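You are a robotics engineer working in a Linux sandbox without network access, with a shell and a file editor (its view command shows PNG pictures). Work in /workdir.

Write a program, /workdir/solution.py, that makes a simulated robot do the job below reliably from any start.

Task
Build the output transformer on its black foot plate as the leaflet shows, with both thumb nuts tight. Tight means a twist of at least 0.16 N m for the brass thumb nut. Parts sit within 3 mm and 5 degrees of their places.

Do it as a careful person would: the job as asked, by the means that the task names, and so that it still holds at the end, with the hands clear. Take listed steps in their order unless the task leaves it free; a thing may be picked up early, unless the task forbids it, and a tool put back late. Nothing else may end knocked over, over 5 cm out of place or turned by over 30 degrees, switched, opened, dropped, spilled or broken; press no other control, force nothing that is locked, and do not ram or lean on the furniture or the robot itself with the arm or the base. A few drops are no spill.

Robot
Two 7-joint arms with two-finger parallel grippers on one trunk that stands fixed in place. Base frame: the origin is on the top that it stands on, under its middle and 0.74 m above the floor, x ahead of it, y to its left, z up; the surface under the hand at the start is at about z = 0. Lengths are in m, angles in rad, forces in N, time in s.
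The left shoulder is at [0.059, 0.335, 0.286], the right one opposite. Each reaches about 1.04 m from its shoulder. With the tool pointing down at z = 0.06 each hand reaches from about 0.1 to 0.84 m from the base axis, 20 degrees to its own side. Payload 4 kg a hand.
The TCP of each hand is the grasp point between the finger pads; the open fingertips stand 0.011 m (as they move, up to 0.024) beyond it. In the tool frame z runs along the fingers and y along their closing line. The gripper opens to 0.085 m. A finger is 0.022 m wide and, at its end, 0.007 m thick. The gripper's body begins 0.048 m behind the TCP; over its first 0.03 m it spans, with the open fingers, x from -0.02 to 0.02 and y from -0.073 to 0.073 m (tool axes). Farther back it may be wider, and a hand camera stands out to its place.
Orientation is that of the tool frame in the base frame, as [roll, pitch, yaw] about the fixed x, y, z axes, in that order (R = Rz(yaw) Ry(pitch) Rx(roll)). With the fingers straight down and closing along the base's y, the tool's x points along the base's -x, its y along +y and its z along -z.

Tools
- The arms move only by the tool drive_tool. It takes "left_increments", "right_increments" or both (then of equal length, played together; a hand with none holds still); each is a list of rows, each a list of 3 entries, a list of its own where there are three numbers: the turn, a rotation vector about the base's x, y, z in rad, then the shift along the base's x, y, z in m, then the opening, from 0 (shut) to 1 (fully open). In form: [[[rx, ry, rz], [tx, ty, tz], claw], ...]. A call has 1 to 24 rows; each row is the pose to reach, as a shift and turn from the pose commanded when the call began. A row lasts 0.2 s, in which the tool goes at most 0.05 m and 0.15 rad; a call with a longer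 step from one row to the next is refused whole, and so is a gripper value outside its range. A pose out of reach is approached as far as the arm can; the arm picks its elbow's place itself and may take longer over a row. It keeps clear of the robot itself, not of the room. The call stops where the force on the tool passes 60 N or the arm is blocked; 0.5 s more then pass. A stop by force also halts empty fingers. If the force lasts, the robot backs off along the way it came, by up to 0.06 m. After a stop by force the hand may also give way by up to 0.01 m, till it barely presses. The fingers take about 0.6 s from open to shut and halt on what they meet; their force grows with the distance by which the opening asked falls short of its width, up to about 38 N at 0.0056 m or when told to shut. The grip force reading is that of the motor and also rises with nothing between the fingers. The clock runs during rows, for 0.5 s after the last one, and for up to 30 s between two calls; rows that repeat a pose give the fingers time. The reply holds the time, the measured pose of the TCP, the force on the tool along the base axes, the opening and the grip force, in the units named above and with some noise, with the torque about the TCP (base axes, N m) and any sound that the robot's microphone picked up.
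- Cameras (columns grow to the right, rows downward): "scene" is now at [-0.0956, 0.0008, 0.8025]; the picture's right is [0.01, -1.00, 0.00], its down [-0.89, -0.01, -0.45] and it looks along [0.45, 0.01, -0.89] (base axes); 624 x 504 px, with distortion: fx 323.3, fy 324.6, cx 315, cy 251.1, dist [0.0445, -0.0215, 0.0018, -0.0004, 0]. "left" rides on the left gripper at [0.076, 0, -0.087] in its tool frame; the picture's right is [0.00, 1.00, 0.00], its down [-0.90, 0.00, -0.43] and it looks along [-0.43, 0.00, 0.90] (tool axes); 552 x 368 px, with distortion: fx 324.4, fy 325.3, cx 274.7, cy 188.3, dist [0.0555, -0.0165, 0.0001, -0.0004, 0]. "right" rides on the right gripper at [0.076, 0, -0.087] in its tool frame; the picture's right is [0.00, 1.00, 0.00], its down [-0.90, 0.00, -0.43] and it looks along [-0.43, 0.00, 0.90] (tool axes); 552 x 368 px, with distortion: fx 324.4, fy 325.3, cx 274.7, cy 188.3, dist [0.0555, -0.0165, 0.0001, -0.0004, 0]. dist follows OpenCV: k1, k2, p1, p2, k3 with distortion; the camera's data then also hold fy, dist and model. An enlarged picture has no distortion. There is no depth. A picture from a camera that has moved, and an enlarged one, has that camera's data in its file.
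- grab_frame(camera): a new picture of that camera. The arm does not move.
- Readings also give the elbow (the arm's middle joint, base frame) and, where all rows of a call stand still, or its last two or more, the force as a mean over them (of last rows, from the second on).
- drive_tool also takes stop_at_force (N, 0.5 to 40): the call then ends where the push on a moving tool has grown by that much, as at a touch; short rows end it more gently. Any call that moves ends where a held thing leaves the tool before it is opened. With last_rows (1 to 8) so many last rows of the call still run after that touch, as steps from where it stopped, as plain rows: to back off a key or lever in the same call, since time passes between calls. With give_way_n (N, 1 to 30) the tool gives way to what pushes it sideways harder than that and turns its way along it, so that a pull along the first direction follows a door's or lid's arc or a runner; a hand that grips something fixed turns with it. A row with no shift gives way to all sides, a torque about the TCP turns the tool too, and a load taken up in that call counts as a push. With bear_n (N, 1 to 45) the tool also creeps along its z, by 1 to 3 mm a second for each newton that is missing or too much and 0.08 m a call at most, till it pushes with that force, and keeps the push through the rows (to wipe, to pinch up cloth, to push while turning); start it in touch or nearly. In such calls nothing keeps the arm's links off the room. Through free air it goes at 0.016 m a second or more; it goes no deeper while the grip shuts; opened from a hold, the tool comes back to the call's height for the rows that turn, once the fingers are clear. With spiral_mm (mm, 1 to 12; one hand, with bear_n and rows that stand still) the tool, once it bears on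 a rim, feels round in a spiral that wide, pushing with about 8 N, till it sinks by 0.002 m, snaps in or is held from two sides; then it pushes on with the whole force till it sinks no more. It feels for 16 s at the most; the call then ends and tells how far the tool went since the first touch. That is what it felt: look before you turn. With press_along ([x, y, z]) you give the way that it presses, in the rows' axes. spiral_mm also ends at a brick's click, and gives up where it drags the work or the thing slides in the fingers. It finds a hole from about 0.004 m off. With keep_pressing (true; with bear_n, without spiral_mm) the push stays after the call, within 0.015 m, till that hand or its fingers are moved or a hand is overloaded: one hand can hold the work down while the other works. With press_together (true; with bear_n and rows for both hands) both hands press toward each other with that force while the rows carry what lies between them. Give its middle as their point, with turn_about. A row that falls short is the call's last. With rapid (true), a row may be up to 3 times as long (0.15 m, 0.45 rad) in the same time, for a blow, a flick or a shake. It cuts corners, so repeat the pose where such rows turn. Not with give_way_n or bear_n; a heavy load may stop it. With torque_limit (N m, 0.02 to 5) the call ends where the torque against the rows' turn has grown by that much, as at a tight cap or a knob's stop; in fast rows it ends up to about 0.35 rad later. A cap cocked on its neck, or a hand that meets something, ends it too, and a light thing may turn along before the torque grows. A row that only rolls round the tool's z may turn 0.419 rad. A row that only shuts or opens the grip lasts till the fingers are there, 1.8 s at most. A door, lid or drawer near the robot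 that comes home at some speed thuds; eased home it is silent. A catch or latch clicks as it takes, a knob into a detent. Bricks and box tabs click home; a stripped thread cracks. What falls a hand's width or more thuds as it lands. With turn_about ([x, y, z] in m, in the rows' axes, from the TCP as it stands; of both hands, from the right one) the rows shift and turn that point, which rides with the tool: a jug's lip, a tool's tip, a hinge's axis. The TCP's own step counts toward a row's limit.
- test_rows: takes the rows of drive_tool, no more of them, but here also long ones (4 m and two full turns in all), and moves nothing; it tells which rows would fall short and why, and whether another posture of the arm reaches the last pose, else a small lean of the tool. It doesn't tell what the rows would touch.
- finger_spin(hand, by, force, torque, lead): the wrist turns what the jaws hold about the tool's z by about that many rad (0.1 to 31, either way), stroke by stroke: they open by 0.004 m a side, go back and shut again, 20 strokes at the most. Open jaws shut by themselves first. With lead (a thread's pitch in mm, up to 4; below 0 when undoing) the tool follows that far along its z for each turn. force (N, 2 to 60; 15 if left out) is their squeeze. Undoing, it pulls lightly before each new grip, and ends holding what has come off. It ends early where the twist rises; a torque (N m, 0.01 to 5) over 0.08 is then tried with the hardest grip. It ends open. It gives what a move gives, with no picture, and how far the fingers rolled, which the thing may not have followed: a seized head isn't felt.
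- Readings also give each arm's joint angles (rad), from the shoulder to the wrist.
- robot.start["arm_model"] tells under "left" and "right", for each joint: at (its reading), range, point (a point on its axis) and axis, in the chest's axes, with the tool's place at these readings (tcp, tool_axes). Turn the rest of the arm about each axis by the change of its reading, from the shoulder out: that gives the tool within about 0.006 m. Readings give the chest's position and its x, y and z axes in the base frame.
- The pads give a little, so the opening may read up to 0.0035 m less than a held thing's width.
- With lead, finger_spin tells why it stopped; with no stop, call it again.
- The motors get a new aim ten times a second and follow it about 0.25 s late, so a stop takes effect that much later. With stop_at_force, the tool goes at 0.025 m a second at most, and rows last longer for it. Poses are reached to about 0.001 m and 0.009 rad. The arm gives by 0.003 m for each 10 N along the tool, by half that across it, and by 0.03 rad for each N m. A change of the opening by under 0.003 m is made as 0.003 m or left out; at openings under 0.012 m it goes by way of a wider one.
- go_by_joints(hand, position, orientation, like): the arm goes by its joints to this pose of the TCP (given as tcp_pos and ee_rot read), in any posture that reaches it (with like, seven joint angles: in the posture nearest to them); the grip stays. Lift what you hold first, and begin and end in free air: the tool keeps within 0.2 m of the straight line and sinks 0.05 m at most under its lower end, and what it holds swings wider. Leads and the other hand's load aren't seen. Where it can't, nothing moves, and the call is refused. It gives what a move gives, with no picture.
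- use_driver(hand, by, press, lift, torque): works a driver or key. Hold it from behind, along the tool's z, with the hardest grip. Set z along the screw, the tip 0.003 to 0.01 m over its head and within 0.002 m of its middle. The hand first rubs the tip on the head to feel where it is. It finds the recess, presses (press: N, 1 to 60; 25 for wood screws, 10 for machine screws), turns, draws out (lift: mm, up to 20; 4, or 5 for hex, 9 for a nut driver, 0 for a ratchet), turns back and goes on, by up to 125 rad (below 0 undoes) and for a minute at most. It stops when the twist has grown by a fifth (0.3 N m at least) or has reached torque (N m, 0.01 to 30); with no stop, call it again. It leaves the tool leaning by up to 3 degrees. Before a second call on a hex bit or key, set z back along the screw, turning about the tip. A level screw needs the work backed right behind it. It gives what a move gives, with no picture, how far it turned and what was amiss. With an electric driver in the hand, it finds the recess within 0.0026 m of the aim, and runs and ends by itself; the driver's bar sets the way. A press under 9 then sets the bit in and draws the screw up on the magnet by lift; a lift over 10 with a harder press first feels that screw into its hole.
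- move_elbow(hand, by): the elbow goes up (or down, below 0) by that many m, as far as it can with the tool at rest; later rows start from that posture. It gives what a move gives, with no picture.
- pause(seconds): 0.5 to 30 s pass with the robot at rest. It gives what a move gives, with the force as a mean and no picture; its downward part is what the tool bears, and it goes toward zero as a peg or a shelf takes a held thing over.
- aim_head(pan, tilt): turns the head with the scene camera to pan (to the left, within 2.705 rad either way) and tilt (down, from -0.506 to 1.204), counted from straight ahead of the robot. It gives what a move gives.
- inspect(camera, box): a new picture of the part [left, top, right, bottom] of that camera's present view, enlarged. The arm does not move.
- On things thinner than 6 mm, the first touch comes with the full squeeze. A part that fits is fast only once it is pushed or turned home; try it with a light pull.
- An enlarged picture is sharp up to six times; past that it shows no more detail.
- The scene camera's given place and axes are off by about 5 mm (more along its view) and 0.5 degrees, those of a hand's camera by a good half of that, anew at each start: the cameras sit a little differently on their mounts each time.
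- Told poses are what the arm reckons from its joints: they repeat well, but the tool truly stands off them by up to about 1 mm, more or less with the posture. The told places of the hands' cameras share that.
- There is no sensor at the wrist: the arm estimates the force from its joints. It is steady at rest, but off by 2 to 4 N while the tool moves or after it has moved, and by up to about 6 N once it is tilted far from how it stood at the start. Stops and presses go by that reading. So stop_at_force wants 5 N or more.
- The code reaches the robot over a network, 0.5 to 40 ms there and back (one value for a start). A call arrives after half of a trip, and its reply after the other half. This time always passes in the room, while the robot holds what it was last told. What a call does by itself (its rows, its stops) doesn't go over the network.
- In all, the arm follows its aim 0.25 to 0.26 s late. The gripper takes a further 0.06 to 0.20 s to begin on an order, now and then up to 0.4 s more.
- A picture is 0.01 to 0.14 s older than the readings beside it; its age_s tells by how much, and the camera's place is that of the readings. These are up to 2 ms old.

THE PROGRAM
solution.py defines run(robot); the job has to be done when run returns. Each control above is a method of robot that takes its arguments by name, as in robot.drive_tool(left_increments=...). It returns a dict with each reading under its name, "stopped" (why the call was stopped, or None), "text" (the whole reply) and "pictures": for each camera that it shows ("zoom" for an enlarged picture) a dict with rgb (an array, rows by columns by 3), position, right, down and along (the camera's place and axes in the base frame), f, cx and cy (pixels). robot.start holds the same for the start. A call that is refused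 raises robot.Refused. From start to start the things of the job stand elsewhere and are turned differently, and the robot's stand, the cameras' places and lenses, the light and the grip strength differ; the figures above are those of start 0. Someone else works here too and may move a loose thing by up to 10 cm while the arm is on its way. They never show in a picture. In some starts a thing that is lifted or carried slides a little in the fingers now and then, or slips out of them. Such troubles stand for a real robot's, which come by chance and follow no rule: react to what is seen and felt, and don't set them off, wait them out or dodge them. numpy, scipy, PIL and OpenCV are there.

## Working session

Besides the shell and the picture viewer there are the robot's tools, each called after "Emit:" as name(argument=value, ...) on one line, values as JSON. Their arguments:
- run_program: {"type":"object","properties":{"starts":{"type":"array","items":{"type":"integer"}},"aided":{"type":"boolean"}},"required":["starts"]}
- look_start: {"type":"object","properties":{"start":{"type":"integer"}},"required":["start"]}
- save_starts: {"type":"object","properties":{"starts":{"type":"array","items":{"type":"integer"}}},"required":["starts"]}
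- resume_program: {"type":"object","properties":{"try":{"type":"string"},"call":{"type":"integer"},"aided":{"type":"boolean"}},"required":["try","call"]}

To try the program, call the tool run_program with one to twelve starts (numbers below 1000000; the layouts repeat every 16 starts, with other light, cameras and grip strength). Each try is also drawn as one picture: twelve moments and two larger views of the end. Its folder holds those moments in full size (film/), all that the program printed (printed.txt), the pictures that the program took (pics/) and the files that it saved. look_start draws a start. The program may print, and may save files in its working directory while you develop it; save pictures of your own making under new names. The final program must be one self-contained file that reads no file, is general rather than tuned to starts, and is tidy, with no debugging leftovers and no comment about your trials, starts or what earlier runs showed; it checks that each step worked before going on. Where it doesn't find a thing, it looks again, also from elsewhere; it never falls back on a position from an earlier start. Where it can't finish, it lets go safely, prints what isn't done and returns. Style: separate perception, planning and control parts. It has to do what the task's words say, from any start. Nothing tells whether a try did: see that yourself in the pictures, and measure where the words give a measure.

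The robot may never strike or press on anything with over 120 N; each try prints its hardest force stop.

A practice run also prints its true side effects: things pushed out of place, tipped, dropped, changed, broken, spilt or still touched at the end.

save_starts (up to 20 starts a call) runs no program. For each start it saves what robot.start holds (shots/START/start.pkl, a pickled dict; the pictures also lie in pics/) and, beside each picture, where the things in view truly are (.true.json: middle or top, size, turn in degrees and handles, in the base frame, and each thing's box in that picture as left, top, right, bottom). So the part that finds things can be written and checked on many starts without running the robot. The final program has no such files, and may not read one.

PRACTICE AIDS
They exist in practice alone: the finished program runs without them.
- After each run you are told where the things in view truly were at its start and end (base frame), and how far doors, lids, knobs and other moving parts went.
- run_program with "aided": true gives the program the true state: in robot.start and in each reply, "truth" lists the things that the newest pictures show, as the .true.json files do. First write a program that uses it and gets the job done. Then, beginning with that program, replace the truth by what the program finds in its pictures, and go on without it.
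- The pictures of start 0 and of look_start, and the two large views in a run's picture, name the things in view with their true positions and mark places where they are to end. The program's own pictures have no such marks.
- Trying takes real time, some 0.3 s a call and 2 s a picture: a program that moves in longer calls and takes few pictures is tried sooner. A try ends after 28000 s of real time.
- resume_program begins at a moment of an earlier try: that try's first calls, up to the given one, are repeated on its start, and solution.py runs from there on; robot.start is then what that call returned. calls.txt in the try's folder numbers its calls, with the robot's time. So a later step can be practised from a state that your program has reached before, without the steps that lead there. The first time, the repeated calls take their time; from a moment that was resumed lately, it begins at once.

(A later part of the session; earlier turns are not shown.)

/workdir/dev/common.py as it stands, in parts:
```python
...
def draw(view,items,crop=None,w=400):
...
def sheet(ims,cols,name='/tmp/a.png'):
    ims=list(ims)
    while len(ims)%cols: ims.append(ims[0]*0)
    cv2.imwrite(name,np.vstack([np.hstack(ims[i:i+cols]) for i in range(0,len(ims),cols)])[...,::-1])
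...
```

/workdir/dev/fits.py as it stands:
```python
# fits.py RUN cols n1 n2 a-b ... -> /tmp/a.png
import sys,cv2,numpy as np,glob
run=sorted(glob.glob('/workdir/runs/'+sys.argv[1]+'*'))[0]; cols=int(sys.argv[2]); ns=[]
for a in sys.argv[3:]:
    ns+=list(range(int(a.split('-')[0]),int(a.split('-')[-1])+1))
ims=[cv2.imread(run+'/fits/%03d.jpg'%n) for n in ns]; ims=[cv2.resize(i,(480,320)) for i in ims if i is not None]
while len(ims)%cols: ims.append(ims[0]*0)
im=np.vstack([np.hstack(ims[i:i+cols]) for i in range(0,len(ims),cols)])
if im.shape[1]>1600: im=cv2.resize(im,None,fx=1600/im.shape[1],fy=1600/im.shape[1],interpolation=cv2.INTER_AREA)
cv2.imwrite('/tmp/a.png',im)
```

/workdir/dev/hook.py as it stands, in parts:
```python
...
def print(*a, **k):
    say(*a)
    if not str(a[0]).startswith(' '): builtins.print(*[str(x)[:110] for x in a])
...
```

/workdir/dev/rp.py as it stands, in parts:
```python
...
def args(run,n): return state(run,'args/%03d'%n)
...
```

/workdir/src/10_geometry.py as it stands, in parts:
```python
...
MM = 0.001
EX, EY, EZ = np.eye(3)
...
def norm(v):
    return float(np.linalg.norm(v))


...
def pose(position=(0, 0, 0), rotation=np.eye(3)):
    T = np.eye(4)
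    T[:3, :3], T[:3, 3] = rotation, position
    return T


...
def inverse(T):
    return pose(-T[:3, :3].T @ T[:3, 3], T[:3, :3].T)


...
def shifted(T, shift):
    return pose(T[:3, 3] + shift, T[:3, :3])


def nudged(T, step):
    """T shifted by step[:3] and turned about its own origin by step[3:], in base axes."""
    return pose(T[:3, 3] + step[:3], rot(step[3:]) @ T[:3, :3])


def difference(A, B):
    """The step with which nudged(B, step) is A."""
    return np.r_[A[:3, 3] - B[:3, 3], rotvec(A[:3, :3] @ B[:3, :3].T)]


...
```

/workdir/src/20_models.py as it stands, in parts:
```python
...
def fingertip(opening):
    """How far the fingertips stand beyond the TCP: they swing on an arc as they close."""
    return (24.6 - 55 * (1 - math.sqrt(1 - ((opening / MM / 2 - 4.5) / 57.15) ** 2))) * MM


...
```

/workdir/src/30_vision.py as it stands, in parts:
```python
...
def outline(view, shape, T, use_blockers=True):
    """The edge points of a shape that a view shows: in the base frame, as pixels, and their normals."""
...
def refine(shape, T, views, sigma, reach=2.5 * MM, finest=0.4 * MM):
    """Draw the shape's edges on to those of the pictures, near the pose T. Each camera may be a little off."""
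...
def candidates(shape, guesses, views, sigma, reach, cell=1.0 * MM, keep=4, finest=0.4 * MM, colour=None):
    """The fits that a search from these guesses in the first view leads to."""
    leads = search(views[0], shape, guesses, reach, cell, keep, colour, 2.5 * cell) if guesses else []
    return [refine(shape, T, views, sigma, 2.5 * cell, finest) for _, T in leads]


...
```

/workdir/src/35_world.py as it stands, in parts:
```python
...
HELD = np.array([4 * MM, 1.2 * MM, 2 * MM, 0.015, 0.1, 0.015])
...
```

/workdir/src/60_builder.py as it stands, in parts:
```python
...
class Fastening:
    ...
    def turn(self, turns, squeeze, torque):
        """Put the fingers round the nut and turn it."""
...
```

```bash
cd /workdir && sed -n '/STEP 10/,$p' runs/030_start8/log.txt | grep -vE "SPIN|plan .* None" | cut -c1-220 | head -120
```

```text
 743.0 STEP 10 spacer 501
 743.0    plan spacer 4 ('left', 'cost 9.64', 'tilt 27', 'yaw -86', 'open 19', array([ 0.  ,  0.  , 26.05])) 8.5s
 761.4    follow #64 q0.92 m1.02 at [ 379.63 -126.11    7.  ] moved [  0.01   1.63  -0.82 123.51   0.14  65.62] 0.6s
 761.4    plan spacer 32 ('left', 'cost 0.50', 'tilt 0', 'yaw -90', 'open 26', array([-4.  ,  0.  , 20.05])) 1.1s
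 776.4    follow #65 q0.93 m1.04 at [ 379.88 -126.61    7.  ] moved [ 0.26 -0.5   0.    0.2   0.    0.1 ] 0.6s
 776.4    follow #66 q0.93 m1.03 at [ 379.75 -126.36    7.  ] moved [-0.14  0.25  0.    1.45  0.    0.01] 0.9s
 780.7      [511] drive_tool l {'stop_at_force': 9} [ 378.2 -129.3   26.8] F [1.4, -0.3, -1.5] w 0.0268 q3 -0.03 
 784.2    find_in_hand #67 q0.94 at [-3.46  0.38 19.58] moved [ 0.34  0.38 -0.56  0.   -0.19  0.02] 0.0s
 784.2    plan spacer 1 ('left', 'cost 7.03', 'tilt 54', 'yaw -63', 'open 24', array([-8.  ,  0.  , 26.05])) 1.2s
 794.6      [518] drive_tool l {'stop_at_force': 7} [ 492.5 -101.7   34.4] F [1.6, -0.2, -0.5] w 0.0127 q3 -0.01 
 796.1      [519] drive_tool l {'stop_at_force': 7} [ 492.  -101.9   26.2] F [-0.4, 0.0, 0.8] w 0.0127 q3 -0.00 
 800.0 STEP 10 spacer 522
 800.0    plan spacer 1 ('left', 'cost 6.99', 'tilt 54', 'yaw -63', 'open 24', array([-8.  ,  0.  , 26.05])) 1.1s
 811.2    follow #68 q0.98 m1.09 at [489.37 -99.66   7.  ] moved [-0.63  0.34 -0.03 -3.64 -3.64 -1.92] 0.4s
 811.2    plan spacer 1 ('left', 'cost 6.83', 'tilt 54', 'yaw -64', 'open 24', array([-8.  ,  0.  , 26.05])) 1.0s
 814.1    follow #69 q0.95 m1.06 at [489.72 -99.79   7.  ] moved [ 0.35 -0.13  0.   -0.01 -0.    0.86] 0.4s
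 814.1    follow #70 q0.96 m1.07 at [489.56 -99.72   7.  ] moved [-0.16  0.08  0.   -0.42 -0.42 -0.57] 0.6s
 818.4      [530] drive_tool l {'stop_at_force': 9} [474.4 -91.7  27.5] F [-1.4, 1.9, 0.6] w 0.024 q3 -0.22 
 821.7    find_in_hand #71 q0.74 at [-8.22  0.09 25.99] moved [-0.06  0.09  0.67 -6.85 -5.38  5.19] 0.0s
 835.1    find_known #72 q0.84 at [250.67 195.36   0.25] moved [ 0.31  0.33  0.28  1.72  0.13 -1.27] 0.5s
 835.1    find_in_hand #74 q0.81 at [-8.94 -0.21 31.09] moved [ -0.72  -0.31   5.1   22.59 145.52 -18.75] 0.2s
 837.5    find_in_hand #75 q0.81 at [-9.05 -0.48 31.55] moved [ -0.11  -0.27   0.46  12.47  -8.73 -12.54] 0.1s
 838.2    aim error [ 0.03  0.08 -0.48 -1.71  3.26 -5.79]
 838.2    find_in_hand #76 q0.73 at [-9.35 -0.49 31.61] moved [-0.3  -0.01  0.06  0.89  6.19 -0.89] 0.1s
 839.0    aim error [-0.03 -0.12  0.4  -1.69 -1.87  3.93]
 839.0    find_in_hand #77 q0.75 at [-9.13 -0.42 31.11] moved [ 0.07  0.06 -0.47 -0.66  3.64  0.67] 0.1s
 839.8    aim error [-0.16 -0.14 -0.09 -1.78 -0.62  3.93]
 841.7      [551] drive_tool l {'stop_at_force': 7} [277.7 147.2 138.7] F [0.6, -1.4, 0.7] w 0.0132 q3 0.01 stopped in row 6 (left hand): the force on the tool changed by as much as was asked; the commanded pose now lies
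 841.7 !! SETBACK the spacer doesn't go home
 841.7 Setback: the spacer doesn't go home
 843.0 STEP 10 spacer 552
 846.1    find_known #78 q0.94 at [250.64 194.69   0.37] moved [ 0.29 -0.34  0.39  2.48  1.09  2.19] 0.6s
 846.1    find_in_hand #80 q0.72 at [-9.61  0.28 31.95] moved [-0.44  0.75  0.52 -6.13  7.2   6.33] 0.1s
 848.4    find_in_hand #81 q0.72 at [-9.66  0.18 32.08] moved [-0.05 -0.1   0.13 -3.83  8.64  4.  ] 0.1s
 849.1    aim error [-0.97 -0.16  0.32  4.85  0.31  2.49]
 849.1    find_in_hand #82 q0.72 at [-9.83 -0.04 32.12] moved [-0.17 -0.22  0.05  2.92 -8.72 -2.97] 0.0s
 849.9    aim error [ 0.42  0.41 -0.23  0.41 -1.58  2.49]
 849.9    find_in_hand #83 q0.74 at [-10.07   0.21  32.28] moved [-0.33  0.14  0.18 -1.16  5.38  1.21] 0.0s
 850.7    aim error [ 0.49  0.44  0.24  1.5  -0.12 -5.79]
 852.6      [566] drive_tool l {'stop_at_force': 7} [273.9 117.6 137.6] F [1.4, -1.5, -0.1] w 0.0132 q3 -0.01 stopped in row 6 (left hand): the force on the tool changed by as much as was asked; the commanded pose now li
 859.4      [567] drive_tool l {'bear_n': 7, 'spiral_mm': 2} [276.  113.9 131.4] F [1.7, -0.8, -1.2] w 0.0132 q3 -0.01 stopped in row 2 (left hand): it sank and bears again, or is held from two sides; the commanded pose 
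 860.9      [568] drive_tool l {'stop_at_force': 12} [277.2 112.5 114.5] F [4.7, -2.9, 0.8] w 0.0127 q3 -0.01 
 867.4    find_known #84 q0.19 at [251.42 136.06  97.64] moved [ 0.58 -0.36  0.43  0.5  -0.53 -0.02] 0.3s
 867.4    seated spacer 0.19 [ 0.58 -0.36  0.43  0.5  -0.53 -0.02]
 867.4    find_near_seat #86 None
 867.4 !! SETBACK the spacer isn't seen in its place
 867.4 Setback: the spacer isn't seen in its place
 868.8 STEP 10 spacer 577
 872.0    refine #88 q0.69 at [310.32 195.24   0.03] moved [-0.04  0.14 -0.01 -0.04  0.07 -0.06] 0.3s
 872.0    forgot []
 872.0    pick_out (0, 0.88) 9 8.4s [] missing ['spacer']
 872.0    pick_out (1, 0.82) 9 6.7s [] missing ['spacer']
 892.8    pick_out (0, 0.88) 4 8.5s [] missing ['spacer']
 892.8    pick_out (1, 0.82) 4 6.4s [] missing ['spacer']
 914.3    pick_out (0, 0.88) 4 6.8s [] missing ['spacer']
 914.3    pick_out (1, 0.82) 4 5.2s [] missing ['spacer']
 936.2      [605] drive_tool l  [234.1 175.4 275.5] F [1.5, 0.5, -2.3] w 0.0852 [ 0.47  0.02 -0.45  1.98  0.16  1.35 -2.56] 
 936.2    pick_out (0, 0.88) 4 6.6s [] missing ['spacer']
 936.2    pick_out (1, 0.82) 4 8.6s [('spacer', [283.0, 130.0, 20.0], 145)] missing []
 955.2    follow #92 q0.99 m1.10 at [279.38 134.19  22.97] moved [ -3.65   4.62   3.42 504.43 337.41   0.58] 0.6s
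 957.1    follow #93 q0.92 m1.02 at [279.51 134.5   22.97] moved [0.13 0.31 0.   0.79 1.75 0.  ] 0.5s
 957.1    follow #94 q0.95 m1.05 at [279.46 134.35  22.97] moved [-0.04 -0.15  0.   -0.21 -1.65 -0.  ] 0.8s
 957.1    plan spacer 1 ('right', 'cost 1.45', 'tilt 7', 'yaw 165', 'open 24', array([ 8.  ,  0.  , 20.05])) 33.7s
 994.7    follow #95 q0.94 m1.04 at [279.51 134.54  22.97] moved [0.05 0.18 0.   0.14 0.03 0.  ] 0.6s
 994.7    plan spacer 1 ('right', 'cost 1.39', 'tilt 7', 'yaw 165', 'open 24', array([ 8.  ,  0.  , 20.05])) 16.1s
1012.7    follow #96 None
1012.7    plan spacer 1 ('right', 'cost 1.38', 'tilt 7', 'yaw 165', 'open 24', array([ 8.  ,  0.  , 20.05])) 15.1s
1030.9    follow #97 q0.94 m0.91 at [279.29 134.49  22.97] moved [-0.22 -0.04  0.    1.03  1.42  0.  ] 0.5s
1030.9    plan spacer 1 ('right', 'cost 1.39', 'tilt 8', 'yaw 165', 'open 24', array([ 8.  ,  0.  , 20.05])) 15.7s
1048.4    follow #98 None
1048.4 !! SETBACK the spacer isn't where it was seen
1048.4 Setback: the spacer isn't where it was seen
1050.7 STEP 10 spacer 628
1054.0    refine #99 q0.68 at [310.37 194.99   0.02] moved [ 0.01 -0.11 -0.02 -0.06 -0.05  0.07] 0.3s
1054.0    forgot []
1054.0    pick_out (0, 0.88) 9 9.0s [] missing ['spacer']
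1054.0    pick_out (1, 0.82) 9 6.3s [] missing ['spacer']
1074.3    pick_out (0, 0.88) 4 8.8s [] missing ['spacer']
1074.3    pick_out (1, 0.82) 4 6.2s [] missing ['spacer']
1092.1    pick_out (0, 0.88) 4 6.7s [] missing ['spacer']
1092.1    pick_out (1, 0.82) 4 6.2s [] missing ['spacer']
1112.5      [654] drive_tool l  [234.5 175.8 275.2] F [-0.3, -0.1, -1.7] w 0.0852 [ 0.53  0.02 -0.4   1.98  0.16  1.34 -2.55] 
1112.5    pick_out (0, 0.88) 4 7.9s [] missing ['spacer']
1112.5    pick_out (1, 0.82) 4 8.7s [('spacer', [283.0, 130.0, 19.0], 33)] missing []
1132.7    follow #103 q0.94 m1.04 at [279.68 134.39  22.97] moved [ -3.23   4.48   3.48 465.22 325.64   0.71] 0.5s
1134.5    follow #104 q0.93 m1.04 at [279.17 134.51  22.97] moved [-0.51  0.12  0.   -0.23  0.3  -0.  ] 0.5s
1134.5    follow #105 q0.94 m1.04 at [279.42 134.43  22.97] moved [ 0.26 -0.09  0.    0.18 -0.88  0.  ] 0.9s
1134.5    plan spacer 1 ('right', 'cost 1.45', 'tilt 7', 'yaw 165', 'open 24', array([ 8.  , -0.  , 20.05])) 31.3s
1171.9    follow #106 q0.95 m1.05 at [279.49 134.62  22.97] moved [0.07 0.19 0.   1.05 0.71 0.  ] 0.5s
1171.9    plan spacer 1 ('right', 'cost 1.39', 'tilt 7', 'yaw 165', 'open 24', array([ 8.  ,  0.  , 20.05])) 14.4s
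1188.1    follow #107 None
1188.1    plan spacer 1 ('right', 'cost 1.38', 'tilt 7', 'yaw 165', 'open 24', array([ 8.  ,  0.  , 20.05])) 12.6s
1203.9    follow #108 q0.97 m0.93 at [279.08 134.6   22.97] moved [-0.41 -0.02  0.    0.96  1.16  0.  ] 0.4s
1203.9    plan spacer 1 ('right', 'cost 1.38', 'tilt 7', 'yaw 165', 'open 24', array([ 8.  , -0.  , 20.05])) 11.6s
1217.2    follow #109 None
1217.2 !! SETBACK the spacer isn't where it was seen
1217.2 Setback: the spacer isn't where it was seen
1219.4 STEP 10 spacer 677
1222.5    refine #110 q0.68 at [310.34 195.09   0.07] moved [-0.01 -0.01  0.03  0.04  0.14 -0.03] 0.2s
1222.5    forgot []
1222.5    pick_out (0, 0.88) 9 7.2s [] missing ['spacer']
1222.5    pick_out (1, 0.82) 9 6.3s [] missing ['spacer']
1241.0    pick_out (0, 0.88) 4 8.1s [] missing ['spacer']
1241.0    pick_out (1, 0.82) 4 6.4s [] missing ['spacer']
1258.5    pick_out (0, 0.88) 4 5.9s [] missing ['spacer']
1258.5    pick_out (1, 0.82) 4 4.6s [] missing ['spacer']
1276.6      [703] drive_tool l  [234.3 175.3 275.7] F [1.5, 0.2, -2.5] w 0.0852 [ 0.55  0.02 -0.38  1.98  0.16  1.35 -2.55] 
1276.6    pick_out (0, 0.88) 4 6.1s [('spacer', [283.0, 130.0, 19.0], 32)] missing []
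1286.3    follow #114 q0.94 m1.04 at [279.51 134.33  22.97] moved [ -3.35   4.46   3.49 456.58 334.36   0.88] 0.5s
1288.1    follow #115 q0.96 m1.07 at [279.26 134.17  22.97] moved [-0.25 -0.16  0.   -0.42  1.3  -0.  ] 0.5s
1288.1    follow #116 q0.95 m1.05 at [279.4  134.24  22.97] moved [ 0.14  0.07  0.   -0.17 -1.15  0.  ] 0.8s
1288.1    pick_out (1, 0.82) 4 0.1s [] missing []
1288.1    plan spacer 1 ('right', 'cost 1.44', 'tilt 7', 'yaw 165', 'open 24', array([ 8.  ,  0.  , 20.05])) 33.3s
1325.5    follow #117 q1.00 m1.11 at [281.46 131.5   18.81] moved [   2.06   -2.74   -4.16 -242.45 -170.07   -0.33] 0.6s
1325.5    plan spacer 1 ('right', 'cost 2.55', 'tilt 12', 'yaw 168', 'open 24', array([ 4.  ,  0.  , 26.05])) 15.0s
1343.4    follow #118 None
1343.4    plan spacer 1 ('right', 'cost 2.54', 'tilt 12', 'yaw 168', 'open 24', array([ 4.  ,  0.  , 26.05])) 14.9s
1361.4    follow #119 None
1361.4 !! SETBACK the spacer isn't where it was seen
1361.4 Setback: the spacer isn't where it was seen
```

```bash
cd /workdir && python dev/fits.py 030 3 71 76 83 95 96 97 98 117 118
```

```text
(no output)
```

View /tmp/a.png

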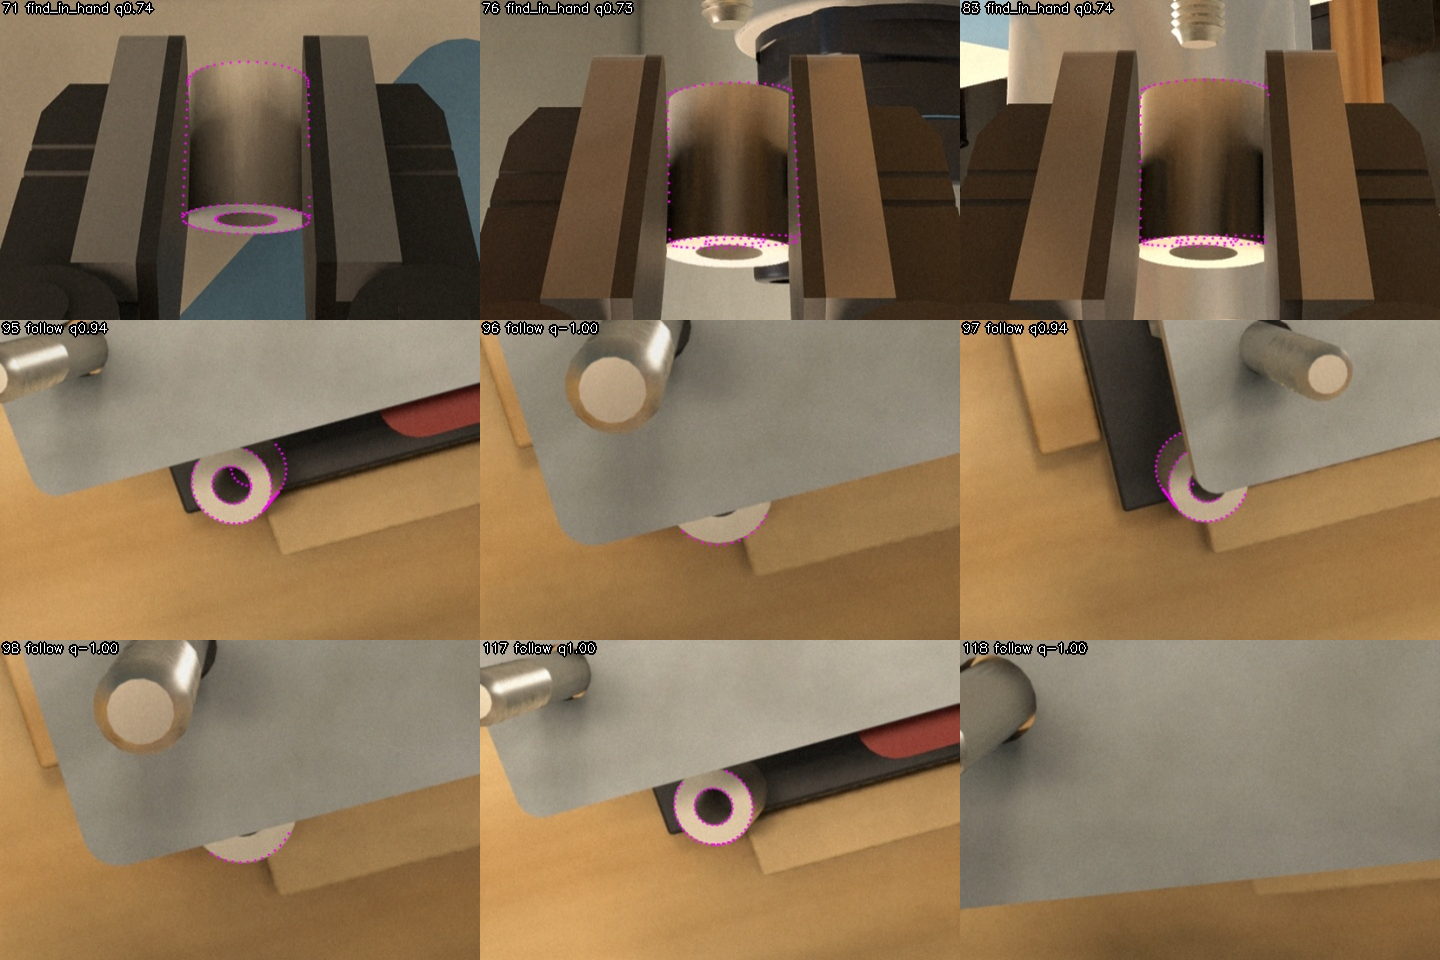

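```bash
cd /workdir && cat > /tmp/t.py <<'E'
exec(open('/workdir/dev/rp.py').read())
name,a,k,r=args('030',74); kind,expected,views=a
best=refine(kind.shape, expected, views, HELD, 2.0 * MM)
def show(f): 
    n=len(outline(views[0],kind.shape,f.T)[0]); print('q%.2f n%d sup%.0f'%(f.quality,n,n*f.quality),difference(f.T,expected)*1e3)
show(best)
pivot = pose(EZ * (fingertip(kind.size[1]) - 4 * MM))
guesses = [shifted(pivot @ turn(EY * a) @ inverse(pivot) @ expected, EZ * z * MM) for a in np.radians(np.arange(-48, 49, 4)) for z in (-3, 0, 3, 6, 10)]
fs=candidates(kind.shape, guesses, views, HELD, 0.012, keep=6)
for f in fs: show(f)
ims=[draw(views[0],[(kind.shape,f.T,(255,0,255))]) for f in [best]+fs]
sheet(ims,4)
E
python /tmp/t.py; sed -n 12,40p dev/common.py
```

```text
q0.59 n107 sup63 [ -1.    -0.22   2.28  21.42 160.94 -22.23]
q0.74 n92 sup68 [  9.95  -0.59   0.29 -77.98 395.71  86.26]
q0.41 n86 sup35 [  7.75  -1.37   2.3   -9.79 264.8    8.91]
q0.38 n104 sup39 [  8.02   0.03   3.63 -27.2  459.65  33.78]
q0.75 n96 sup72 [  5.01  -0.99   8.87 -74.64 395.44  82.44]
q0.78 n96 sup75 [  5.21  -1.     8.51 -75.07 395.07  82.9 ]
q0.81 n108 sup87 [ -0.72  -0.31   5.1   22.59 145.52 -18.75]
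    im=cv2.warpAffine(im,np.array([[s,0,-x0*s],[0,s,-y0*s]]),(w,int(w*.75)),flags=cv2.INTER_CUBIC)
    for p,c in pts:
        for u in p: cv2.circle(im,tuple(np.round((u-[x0,y0])*s*16).astype(int).tolist()),10,c,-1,cv2.LINE_AA,4)
    return im
def label(im,t,y=12): cv2.putText(im,t,(2,y),0,.42,(0,0,0),3); cv2.putText(im,t,(2,y),0,.42,(255,255,255),1); return im
def sheet(ims,cols,name='/tmp/a.png'):
    ims=list(ims)
    while len(ims)%cols: ims.append(ims[0]*0)
    cv2.imwrite(name,np.vstack([np.hstack(ims[i:i+cols]) for i in range(0,len(ims),cols)])[...,::-1])
MAG=(255,0,255);GRN=(0,255,0)
NAMES = {'brass thumb nut': NUT, 'brown terminal board': TERMINAL, 'ceramic spacer': SPACER, 'core bar': BAR, 'insulating washer': WASHER,
         'red coil': RED_COIL, 'yellow coil': YELLOW_COIL, 'steel clamp': CLAMP, 'three-legged core': CORE}
def true_parts(d):
    out=[]
    for t in d['truth']:
        if t['name'] in NAMES:
            k=NAMES[t['name']]; p=np.array(t['centre'])+EZ*{CLAMP:0.003,TERMINAL:-0.003}.get(k,0)
            if not any(k is o[0] and norm(p-o[1][:3,3])<0.004 for o in out): out.append((k,pose(p,rot(EZ*math.radians(t['yaw']))),t.get('tilt',0)))
    return out
import json
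def pic(run,n):
    f=glob.glob(f'/workdir/runs/{run}*/pics/{n:03d}_*.json')[0]; j=json.load(open(f)); j['rgb']=cv2.imread(f[:-5]+'.png')[...,::-1]; return j
```

View /tmp/a.png

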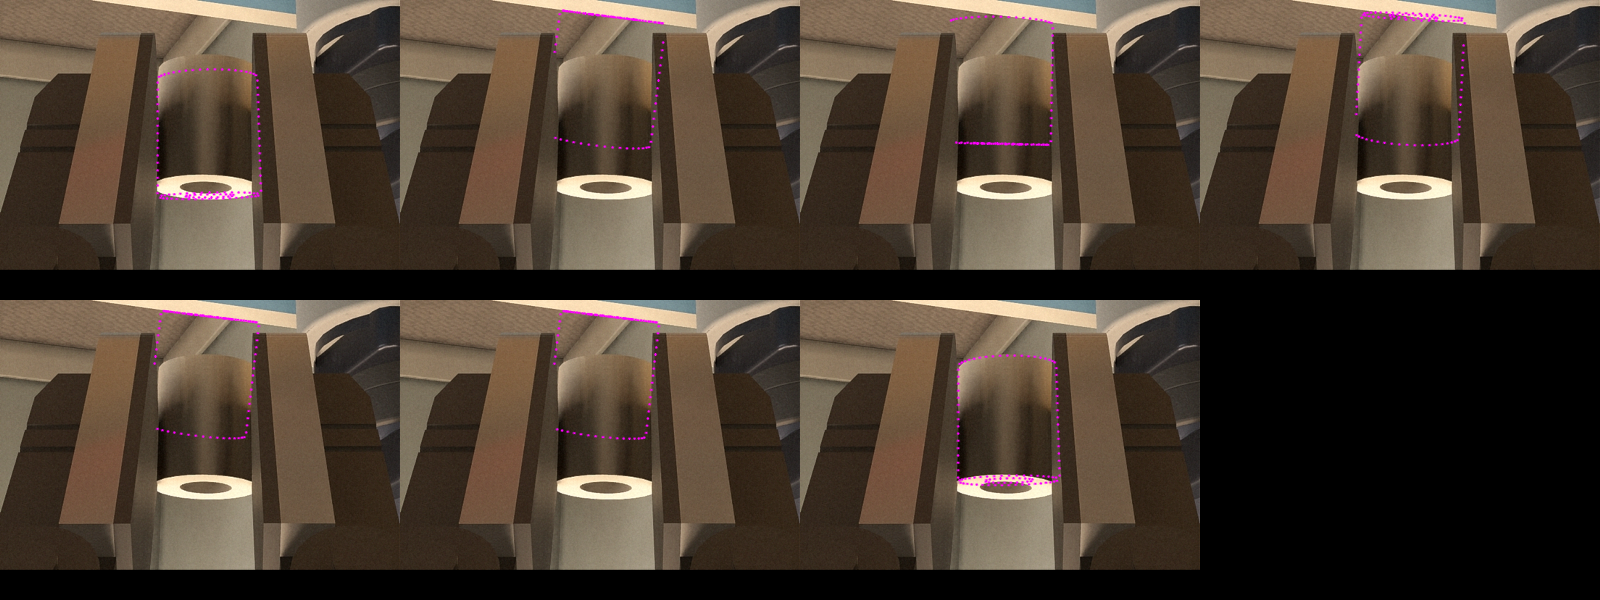

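```bash
cd /workdir && cat > /tmp/t.py <<'E'
exec(open('/workdir/dev/rp.py').read())
for run in ('030','026','023_start14','021_start10'):
  for n in re.findall(r'find_in_hand #(\d+)',open(glob.glob(f'runs/{run}*/log.txt')[0]).read()):
    try: name,a,k,r=args(run,int(n))
    except Exception as e: continue
    kind,expected,views=a
    f1=refine(kind.shape, expected, views, HELD, 2.0 * MM); f2=refine(kind.shape, expected, views, HELD, 0.8 * MM)
    d=difference(f2.T,f1.T)*1e3
    if norm(d[:3])>0.3 or abs(f1.quality-f2.quality)>.04 or r.quality<.8: print(run,n,kind.name,'long %.2f short %.2f final %.2f'%(f1.quality,f2.quality,r.quality),difference(f1.T,expected)*1e3,difference(f2.T,expected)*1e3)
E
python /tmp/t.py
```

```text
030 71 spacer long 0.74 short 0.74 final 0.74 [-0.06  0.09  0.67 -6.85 -5.38  5.19] [-0.04  0.1   0.64 -6.15 -5.37  4.66]
030 74 spacer long 0.59 short 0.54 final 0.81 [ -1.    -0.22   2.28  21.42 160.94 -22.23] [ -1.78  -0.22   2.48  28.66 -29.89 -20.38]
030 76 spacer long 0.73 short 0.71 final 0.73 [-0.3  -0.01  0.06  0.89  6.19 -0.89] [-0.32 -0.01  0.16  3.74  9.64 -3.81]
030 77 spacer long 0.75 short 0.74 final 0.75 [ 0.07  0.06 -0.47 -0.66  3.64  0.67] [ 0.01  0.06 -0.37 -0.32  7.55  0.34]
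030 80 spacer long 0.72 short 0.77 final 0.72 [-0.44  0.75  0.52 -6.13  7.2   6.33] [  0.4   -0.08  -0.6  -22.72  17.46  23.72]
030 81 spacer long 0.72 short 0.75 final 0.72 [-0.05 -0.1   0.13 -3.83  8.64  4.  ] [-0.06 -0.1   0.16 -2.88  8.86  3.02]
030 82 spacer long 0.72 short 0.65 final 0.72 [-0.17 -0.22  0.05  2.92 -8.72 -2.97] [-0.14 -0.23  0.18  4.43  6.84 -4.66]
030 83 spacer long 0.74 short 0.74 final 0.74 [-0.33  0.14  0.18 -1.16  5.38  1.21] [-0.28  0.15  0.1  -1.9   4.09  1.97]
026 13 core bar long 0.91 short 0.94 final 0.91 [-0.03 -0.71 -0.56  2.66  5.07 -0.2 ] [-0.12 -0.69 -0.01 -0.75 -9.03 -0.42]
026 43 spacer long 0.87 short 0.76 final 0.87 [-0.42  0.62 -0.13 -9.07  2.34  0.03] [ 0.81  0.23 -1.58 25.65 15.91 -0.45]
026 46 spacer long 0.85 short 0.81 final 0.85 [-0.28 -0.8  -0.   18.79 -0.98 -0.05] [-0.13 -0.56 -0.2   0.89 -1.35 -0.  ]
026 55 spacer long 0.77 short 0.77 final 0.77 [  0.55  -0.05  -1.1  -34.07  10.22   0.26] [  0.43  -0.04  -0.96 -34.14   8.96   0.21]
026 58 spacer long 0.85 short 0.91 final 0.85 [-0.93  0.76  0.79  7.08 -6.56 -0.01] [-0.81  0.62  0.68 26.9  -2.78 -0.16]
026 60 spacer long 0.74 short 0.72 final 0.74 [ 0.42 -0.33 -0.88 -4.37  5.49  0.02] [-0.16 -0.29 -0.2  -1.4  -1.87 -0.  ]
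026 61 spacer long 0.75 short 0.80 final 0.75 [-0.42  0.25  0.97  4.37 -8.    0.02] [ 0.19  0.07  0.28 23.22  1.8  -0.17]
026 74 terminal board long 0.78 short 0.79 final 0.78 [-0.21 -0.04  0.13 -2.9  -1.6   0.36] [-0.19 -0.04  0.12 -2.95 -1.6   0.32]
026 75 terminal board long 0.78 short 0.79 final 0.78 [ 0.12 -0.21 -0.01  1.37 -0.49  1.14] [ 0.12 -0.22 -0.02  1.28 -0.48  1.13]
026 87 thumb nut long 0.71 short 0.71 final 0.71 [ -0.18  -0.28   0.75  -3.94 -15.38  -3.16] [ -0.17  -0.28   0.73  -3.33 -15.13  -2.65]
026 101 thumb nut long 0.79 short 0.79 final 0.79 [-0.48 -0.38 -0.34 15.01 -6.61  0.1 ] [-0.44 -0.39 -0.38 16.79 -5.65  0.09]
026 104 thumb nut long 0.77 short 0.77 final 0.77 [-0.09 -0.26  0.4  -6.52 -6.21 -0.08] [-0.12 -0.26  0.45 -5.52 -6.55 -0.07]
026 105 thumb nut long 0.72 short 0.72 final 0.72 [ 0.4   0.13 -0.4  -3.45  6.31 -0.02] [ 0.35  0.16 -0.34 -5.13  5.   -0.04]
026 106 thumb nut long 0.76 short 0.76 final 0.76 [-0.18 -0.28  0.1  -2.48  0.53 -0.01] [-0.18 -0.28  0.1  -2.35  0.52 -0.01]
026 107 thumb nut long 0.75 short 0.75 final 0.75 [-0.03  0.06  0.17  4.83  1.89  0.03] [-0.09  0.07  0.24  3.35  0.5   0.02]
023_start14 66 washer long 0.70 short 0.69 final 0.70 [-0.08  0.04 -0.39 -3.49  0.01  3.19] [-0.09  0.04 -0.39 -3.53 -0.05  3.14]
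023_start14 69 washer long 0.78 short 0.78 final 0.78 [-0.09  0.47  0.33  0.75  0.07 -1.41] [-0.09  0.46  0.32  0.7   0.16 -1.21]
023_start14 70 washer long 0.77 short 0.65 final 0.77 [-0.03 -0.72 -0.43 -1.48 -1.31  1.51] [ -0.43  -0.61   0.26   4.33 -13.6    7.88]
023_start14 71 washer long 0.73 short 0.73 final 0.73 [ 0.11  0.25 -0.06  0.16  1.14  0.06] [ 0.18  0.22 -0.16 -0.11  2.39  0.2 ]
023_start14 72 washer long 0.71 short 0.72 final 0.71 [ 0.07  0.16  0.07 -0.57  1.27 -0.65] [ 0.09  0.15  0.03 -0.62  1.86 -0.66]
023_start14 80 red coil long 0.84 short 0.84 final 0.84 [-0.42  0.71  0.96  4.43 -6.3   2.92] [0.19 0.67 0.17 1.61 2.64 0.72]
023_start14 83 red coil long 0.83 short 0.78 final 0.83 [ 1.24  0.38 -0.36 -1.48  6.1  -2.23] [ 0.69  0.38 -0.06 -1.54 21.01 -1.48]
023_start14 84 red coil long 0.80 short 0.80 final 0.80 [ 0.05 -0.48 -0.32 -2.05  3.09 -0.91] [ 0.06 -0.48 -0.33 -2.04  3.17 -0.89]
023_start14 85 red coil long 0.79 short 0.80 final 0.79 [ 0.27  0.16 -0.21  1.78 -1.18 -0.54] [ 0.27  0.16 -0.21  1.76 -1.18 -0.49]
023_start14 92 washer long 0.77 short 0.79 final 0.77 [-0.09  1.02 -0.47 11.46  0.64 -1.01] [-0.38  0.87 -0.03  5.33 -5.93 -6.05]
023_start14 95 washer long 0.75 short 0.75 final 0.75 [ 0.19  0.2  -0.03  2.4  -2.37  0.29] [ 0.2   0.2  -0.03  2.48 -2.5   0.41]
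023_start14 96 washer long 0.74 short 0.74 final 0.74 [ 0.23 -0.42 -0.33 -1.62  0.36 -1.49] [ 0.25 -0.42 -0.35 -1.55  0.64 -1.49]
023_start14 97 washer long 0.73 short 0.73 final 0.73 [-0.28 -0.21  0.21  1.49  1.12  1.85] [-0.28 -0.2   0.22  1.33  0.97  1.71]
023_start14 98 washer long 0.75 short 0.74 final 0.75 [-0.18 -0.16 -0.11  0.44 -0.81 -0.24] [-0.19 -0.15 -0.1   0.63 -0.77 -0.37]
023_start14 106 yellow coil long 0.77 short 0.57 final 0.77 [0.07 0.85 0.14 1.83 4.62 3.08] [ 0.28 -0.29 -0.19  0.53  9.06  3.43]
023_start14 109 yellow coil long 0.81 short 0.75 final 0.81 [ 0.49 -0.58  0.64 -1.81 -0.48  0.19] [-0.03 -0.59  0.99 -1.63 10.72  0.79]
023_start14 110 yellow coil long 0.80 short 0.80 final 0.80 [ 0.17 -0.15 -0.43  1.17 -1.34 -0.54] [ 0.17 -0.15 -0.43  1.2  -1.36 -0.54]
023_start14 111 yellow coil long 0.79 short 0.79 final 0.79 [-0.24  0.15 -0.26 -0.94  2.12 -0.82] [-0.24  0.14 -0.27 -1.07  2.27 -0.75]
023_start14 112 yellow coil long 0.76 short 0.76 final 0.76 [ 0.13  0.42 -0.19 -1.   -0.06 -0.17] [ 0.13  0.42 -0.19 -0.93  0.01 -0.2 ]
023_start14 118 washer long 0.78 short 0.59 final 0.78 [-0.19  0.87 -0.96 -9.11  2.3   8.9 ] [  0.15   0.74  -0.36 -15.5  -34.49   3.16]
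023_start14 121 washer long 0.75 short 0.75 final 0.75 [ 0.42  0.05  0.04  0.82 -0.12  0.29] [ 0.42  0.05  0.04  0.82 -0.13  0.28]
023_start14 122 washer long 0.76 short 0.76 final 0.76 [-0.43 -0.31  0.02 -1.18 -0.04  0.09] [-0.43 -0.31  0.01 -0.79  0.27 -0.08]
023_start14 123 washer long 0.78 short 0.77 final 0.78 [-0.11  0.17 -0.05  0.49  0.07  1.33] [-0.11  0.16 -0.04  0.58 -0.16  1.41]
023_start14 124 washer long 0.77 short 0.77 final 0.77 [ 0.18 -0.21 -0.15  0.05 -0.1  -0.07] [ 0.18 -0.21 -0.15  0.05 -0.08 -0.08]
023_start14 130 red coil long 0.81 short 0.80 final 0.81 [ 0.22 -0.52  0.44 -1.51  3.71  0.23] [-0.31 -0.56  1.09 -2.92 -2.92  0.02]
023_start14 135 red coil long 0.79 short 0.79 final 0.79 [ 0.02 -0.09  0.19  0.1  -0.91  0.62] [ 0.02 -0.09  0.19  0.11 -0.92  0.64]
023_start14 142 core bar long 0.84 short 0.52 final 0.84 [  0.19   0.78  -0.41 -13.4   -5.2    8.9 ] [  0.08   0.48  -0.19 -21.29  -8.92  -1.91]
023_start14 191 spacer long 0.91 short 0.49 final 0.91 [-0.54  1.19  0.11 -6.36  2.54 -0.  ] [  2.06   0.48  -3.33   0.62 -16.04   0.01]
023_start14 203 spacer long 0.81 short 0.74 final 0.81 [-0.06  0.4  -0.33 24.43  5.32 -0.23] [-0.23  0.51 -0.08 13.32  5.2  -0.16]
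023_start14 207 spacer long 0.80 short 0.78 final 0.80 [-0.22  0.44  0.26  1.58 -0.01 -0.02] [-0.23  0.44  0.28  1.14  0.07 -0.01]
023_start14 208 spacer long 0.84 short 0.78 final 0.84 [ -0.32   0.21   0.32 -31.06  -3.12   0.27] [ 0.03 -0.07 -0.13 -1.33 -1.4   0.01]
023_start14 209 spacer long 0.85 short 0.78 final 0.85 [ -0.19   0.47   0.29 -17.73  -2.67   0.15] [ 0.25  0.04 -0.29 28.82 -1.18 -0.26]
023_start14 220 terminal board long 0.77 short 0.77 final 0.77 [ 0.17 -0.56 -0.5  -2.08  0.01 -1.1 ] [ 0.17 -0.56 -0.5  -2.07  0.06 -1.11]
023_start14 223 terminal board long 0.80 short 0.80 final 0.80 [ 0.09  0.37 -0.17 -2.83  3.19  0.41] [ 0.09  0.37 -0.17 -2.88  3.2   0.42]
023_start14 235 thumb nut long 0.75 short 0.75 final 0.75 [-0.3   0.74 -0.35 11.66  1.06 -0.04] [-0.31  0.74 -0.34 11.77  1.1  -0.05]
023_start14 239 thumb nut long 0.79 short 0.79 final 0.79 [ 0.3  -0.35 -0.74 -7.05  0.27 -0.04] [ 0.31 -0.36 -0.75 -7.14  0.1  -0.05]
023_start14 245 thumb nut long 0.47 short 0.37 final 0.47 [ 0.36 -0.65  1.09 -1.18 -4.55  1.54] [  1.03  -0.55   1.41  -5.   143.34   8.01]
021_start10 63 washer long 0.76 short 0.76 final 0.76 [ -0.    -0.35  -1.14 -12.14  -1.87   0.96] [  0.    -0.35  -1.14 -12.12  -1.77   1.01]
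021_start10 66 washer long 0.74 short 0.74 final 0.74 [ 0.48  0.05 -0.09  0.19 -1.21  0.42] [ 0.48  0.05 -0.09  0.25 -1.13  0.52]
021_start10 67 washer long 0.77 short 0.77 final 0.77 [-0.38  0.21  0.2  -1.71  0.92 -2.1 ] [-0.34  0.18  0.14 -1.98  1.72 -2.06]
021_start10 68 washer long 0.75 short 0.74 final 0.75 [ 0.3   0.06 -0.11 -0.76 -1.67 -0.08] [ 0.3   0.06 -0.1  -0.77 -1.69 -0.06]
021_start10 69 washer long 0.75 short 0.75 final 0.75 [-0.22 -0.13  0.04  0.42  0.81  1.48] [-0.22 -0.13  0.04  0.41  0.84  1.46]
021_start10 77 red coil long 0.71 short 0.49 final 0.71 [-0.18  0.78  0.13 -3.01 -0.28 -0.15] [-0.29 -0.34  0.36 -6.73 -7.6  -2.51]
021_start10 80 red coil long 0.78 short 0.77 final 0.78 [ 0.21 -0.28 -0.18  3.39  1.94 -1.64] [ 0.2  -0.28 -0.16  3.41  1.76 -1.74]
021_start10 81 red coil long 0.76 short 0.76 final 0.76 [ 0.08 -0.03 -0.11  1.29 -0.98  2.81] [ 0.07 -0.03 -0.1   1.42 -1.    2.85]
021_start10 82 red coil long 0.77 short 0.76 final 0.77 [-0.08 -0.09  0.13  2.56  0.62  0.68] [-0.08 -0.09  0.13  2.75  0.55  0.69]
021_start10 83 red coil long 0.77 short 0.77 final 0.77 [-0.02 -0.01  0.25 -0.1   0.72 -1.27] [-0.02 -0.01  0.24 -0.19  0.75 -1.28]
021_start10 89 washer long 0.72 short 0.71 final 0.72 [ 0.28  0.02 -1.08  4.16 -2.09  0.5 ] [ 0.27  0.02 -1.07  4.31 -2.25  0.55]
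021_start10 92 washer long 0.66 short 0.66 final 0.66 [ 0.04  0.01  0.23  3.58 -0.46  0.4 ] [ 0.04  0.01  0.23  3.57 -0.49  0.44]
021_start10 93 washer long 0.77 short 0.77 final 0.77 [-0.29 -0.15 -0.21 -3.04  0.61 -0.78] [-0.3  -0.15 -0.19 -3.02  0.44 -0.79]
021_start10 94 washer long 0.75 short 0.76 final 0.75 [ 0.16  0.04  0.1   0.91 -1.14  0.37] [ 0.17  0.03  0.08  0.9  -0.93  0.37]
021_start10 105 yellow coil long 0.75 short 0.52 final 0.75 [ 0.15  0.73  0.42 -4.05 -4.77  3.32] [  0.26  -0.36   0.29 -11.11  -2.19  -1.21]
021_start10 108 yellow coil long 0.74 short 0.56 final 0.74 [ 0.98  0.24 -0.04  3.73  3.65  0.64] [-0.09  0.26  0.16  2.85 66.2  -0.1 ]
021_start10 109 yellow coil long 0.73 short 0.73 final 0.73 [-0.43 -0.31  0.32 -0.21  3.34  1.42] [-0.36 -0.31  0.26 -0.41  1.84  1.19]
021_start10 110 yellow coil long 0.71 short 0.71 final 0.71 [ 0.17  0.11 -0.5   0.74  3.77  0.21] [ 0.18  0.11 -0.51  0.49  3.51  0.35]
021_start10 111 yellow coil long 0.73 short 0.72 final 0.73 [ 0.41 -0.4  -0.21 -1.64  1.56 -0.92] [ 0.4  -0.4  -0.19 -1.7   1.09 -0.92]
021_start10 119 washer long 0.76 short 0.74 final 0.76 [  0.29   0.81  -0.78 -25.34   3.58  15.02] [  0.4    0.74  -0.93 -28.6    6.32  11.69]
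021_start10 122 washer long 0.75 short 0.75 final 0.75 [-0.09 -0.62 -0.41  1.18 -0.77 -2.89] [-0.09 -0.61 -0.41  1.58 -1.02 -3.  ]
021_start10 123 washer long 0.75 short 0.76 final 0.75 [-0.02 -0.16 -0.2  -3.07 -0.   -1.03] [-0.02 -0.16 -0.21 -3.11 -0.02 -1.27]
021_start10 124 washer long 0.76 short 0.76 final 0.76 [ 0.22 -0.15  0.64  0.99  0.99  1.24] [ 0.22 -0.14  0.64  1.04  0.95  1.45]
021_start10 125 washer long 0.80 short 0.79 final 0.80 [ 0.01 -0.3   0.26 -0.38 -0.97  1.16] [ 0.04 -0.28  0.21 -0.68 -0.38  0.82]
021_start10 173 clamp long 0.53 short 0.38 final 0.85 [-0.02 -1.02 -1.81  0.4  14.27  0.04] [ -0.84   0.03   1.44   2.61 -22.34  -0.59]
021_start10 194 spacer long 0.90 short 0.93 final 0.90 [-0.26  0.31  0.32 -3.87 -0.33  0.  ] [ 0.04  0.08 -0.07 16.37 -1.58  0.01]
021_start10 197 spacer long 0.77 short 0.78 final 0.77 [ 0.54 -0.26 -0.31  2.04  1.83 -0.  ] [ 0.48 -0.22 -0.22  2.19  2.17 -0.  ]
021_start10 203 spacer long 0.74 short 0.80 final 0.74 [-0.05  0.07 -0.02 -3.66  4.73  0.03] [-0.45 -0.12  0.48 13.77  3.91 -0.09]
021_start10 208 spacer long 0.79 short 0.86 final 0.79 [-0.08 -0.1  -0.13 12.27  2.69 -0.07] [-0.08 -0.1  -0.12 14.33  2.7  -0.12]
021_start10 209 spacer long 0.77 short 0.73 final 0.77 [ -0.08   0.12   0.3  -21.81  -7.07  -0.01] [ 0.18 -0.11  0.07  8.61  0.13 -0.06]
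021_start10 215 terminal board long 0.77 short 0.75 final 0.77 [ 0.01  0.04 -0.01 -2.07  1.15  1.71] [ 0.    0.04  0.   -2.88  1.55  1.67]
021_start10 222 terminal board long 0.79 short 0.78 final 0.79 [ 0.04 -0.14  0.22  2.73  0.1  -0.4 ] [ 0.04 -0.14  0.22  2.62  0.05 -0.39]
021_start10 223 terminal board long 0.79 short 0.78 final 0.79 [-0.26  0.3   0.08  2.35  3.91 -1.53] [-0.25  0.31  0.08  2.78  3.85 -1.52]
021_start10 235 thumb nut long 0.80 short 0.80 final 0.80 [-0.72 -0.13  0.53 -1.24 -7.61 -0.01] [-0.72 -0.13  0.53 -1.25 -7.57 -0.01]
021_start10 249 thumb nut long 0.79 short 0.79 final 0.79 [-0.51  0.26 -0.53  1.46 -1.78  0.01] [-0.52  0.26 -0.51  0.73 -2.99  0.  ]
021_start10 252 thumb nut long 0.79 short 0.80 final 0.79 [-0.13 -0.35 -0.04 -7.43 -5.02 -0.06] [-0.08 -0.35 -0.11 -6.92 -3.93 -0.06]
```

```bash
cd /workdir && cat > /tmp/t.py <<'E'
exec(open('/workdir/dev/rp.py').read())
name,a,k,r=args('030',74); kind,expected,views=a
t=time.time()
fs=[refine(kind.shape, nudged(expected,np.array([x*MM,0,z*MM,0,a,0])), views, HELD, 1.2 * MM) for x in(-3,0,3) for z in (-3,0,3) for a in(-.15,0,.15)]
print(time.time()-t)
fs.sort(key=lambda f:-f.quality)
for f in fs[:8]: 
    n=len(outline(views[0],kind.shape,f.T)[0]); print('q%.2f n%d sup%.0f'%(f.quality,n,n*f.quality),difference(f.T,expected)*1e3)
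sheet([draw(views[0],[(kind.shape,T,(255,0,255))]) for T in [expected]+[f.T for f in fs[:3]]],4)
E
python /tmp/t.py
```

```text
0.3166041374206543
q0.83 n108 sup90 [ 1.37 -0.35  0.85 -3.01  0.53  2.28]
q0.82 n108 sup89 [ 1.42 -0.34  0.79 -2.69  0.82  2.08]
q0.82 n109 sup89 [ 1.7  -0.3   0.38 -4.81 -1.17  3.59]
q0.81 n108 sup88 [ 1.41 -0.35  0.78 -3.45  0.46  2.62]
q0.74 n101 sup75 [  3.44   0.14  -1.96  18.25  66.37 -15.75]
q0.70 n120 sup84 [  0.17  -0.27   2.41  24.   -28.19 -19.78]
q0.69 n110 sup76 [ 0.36 -0.31  2.83  6.63 68.31 -4.92]
q0.66 n123 sup81 [ -0.49  -0.28   3.43  30.27 -91.63 -22.16]
```

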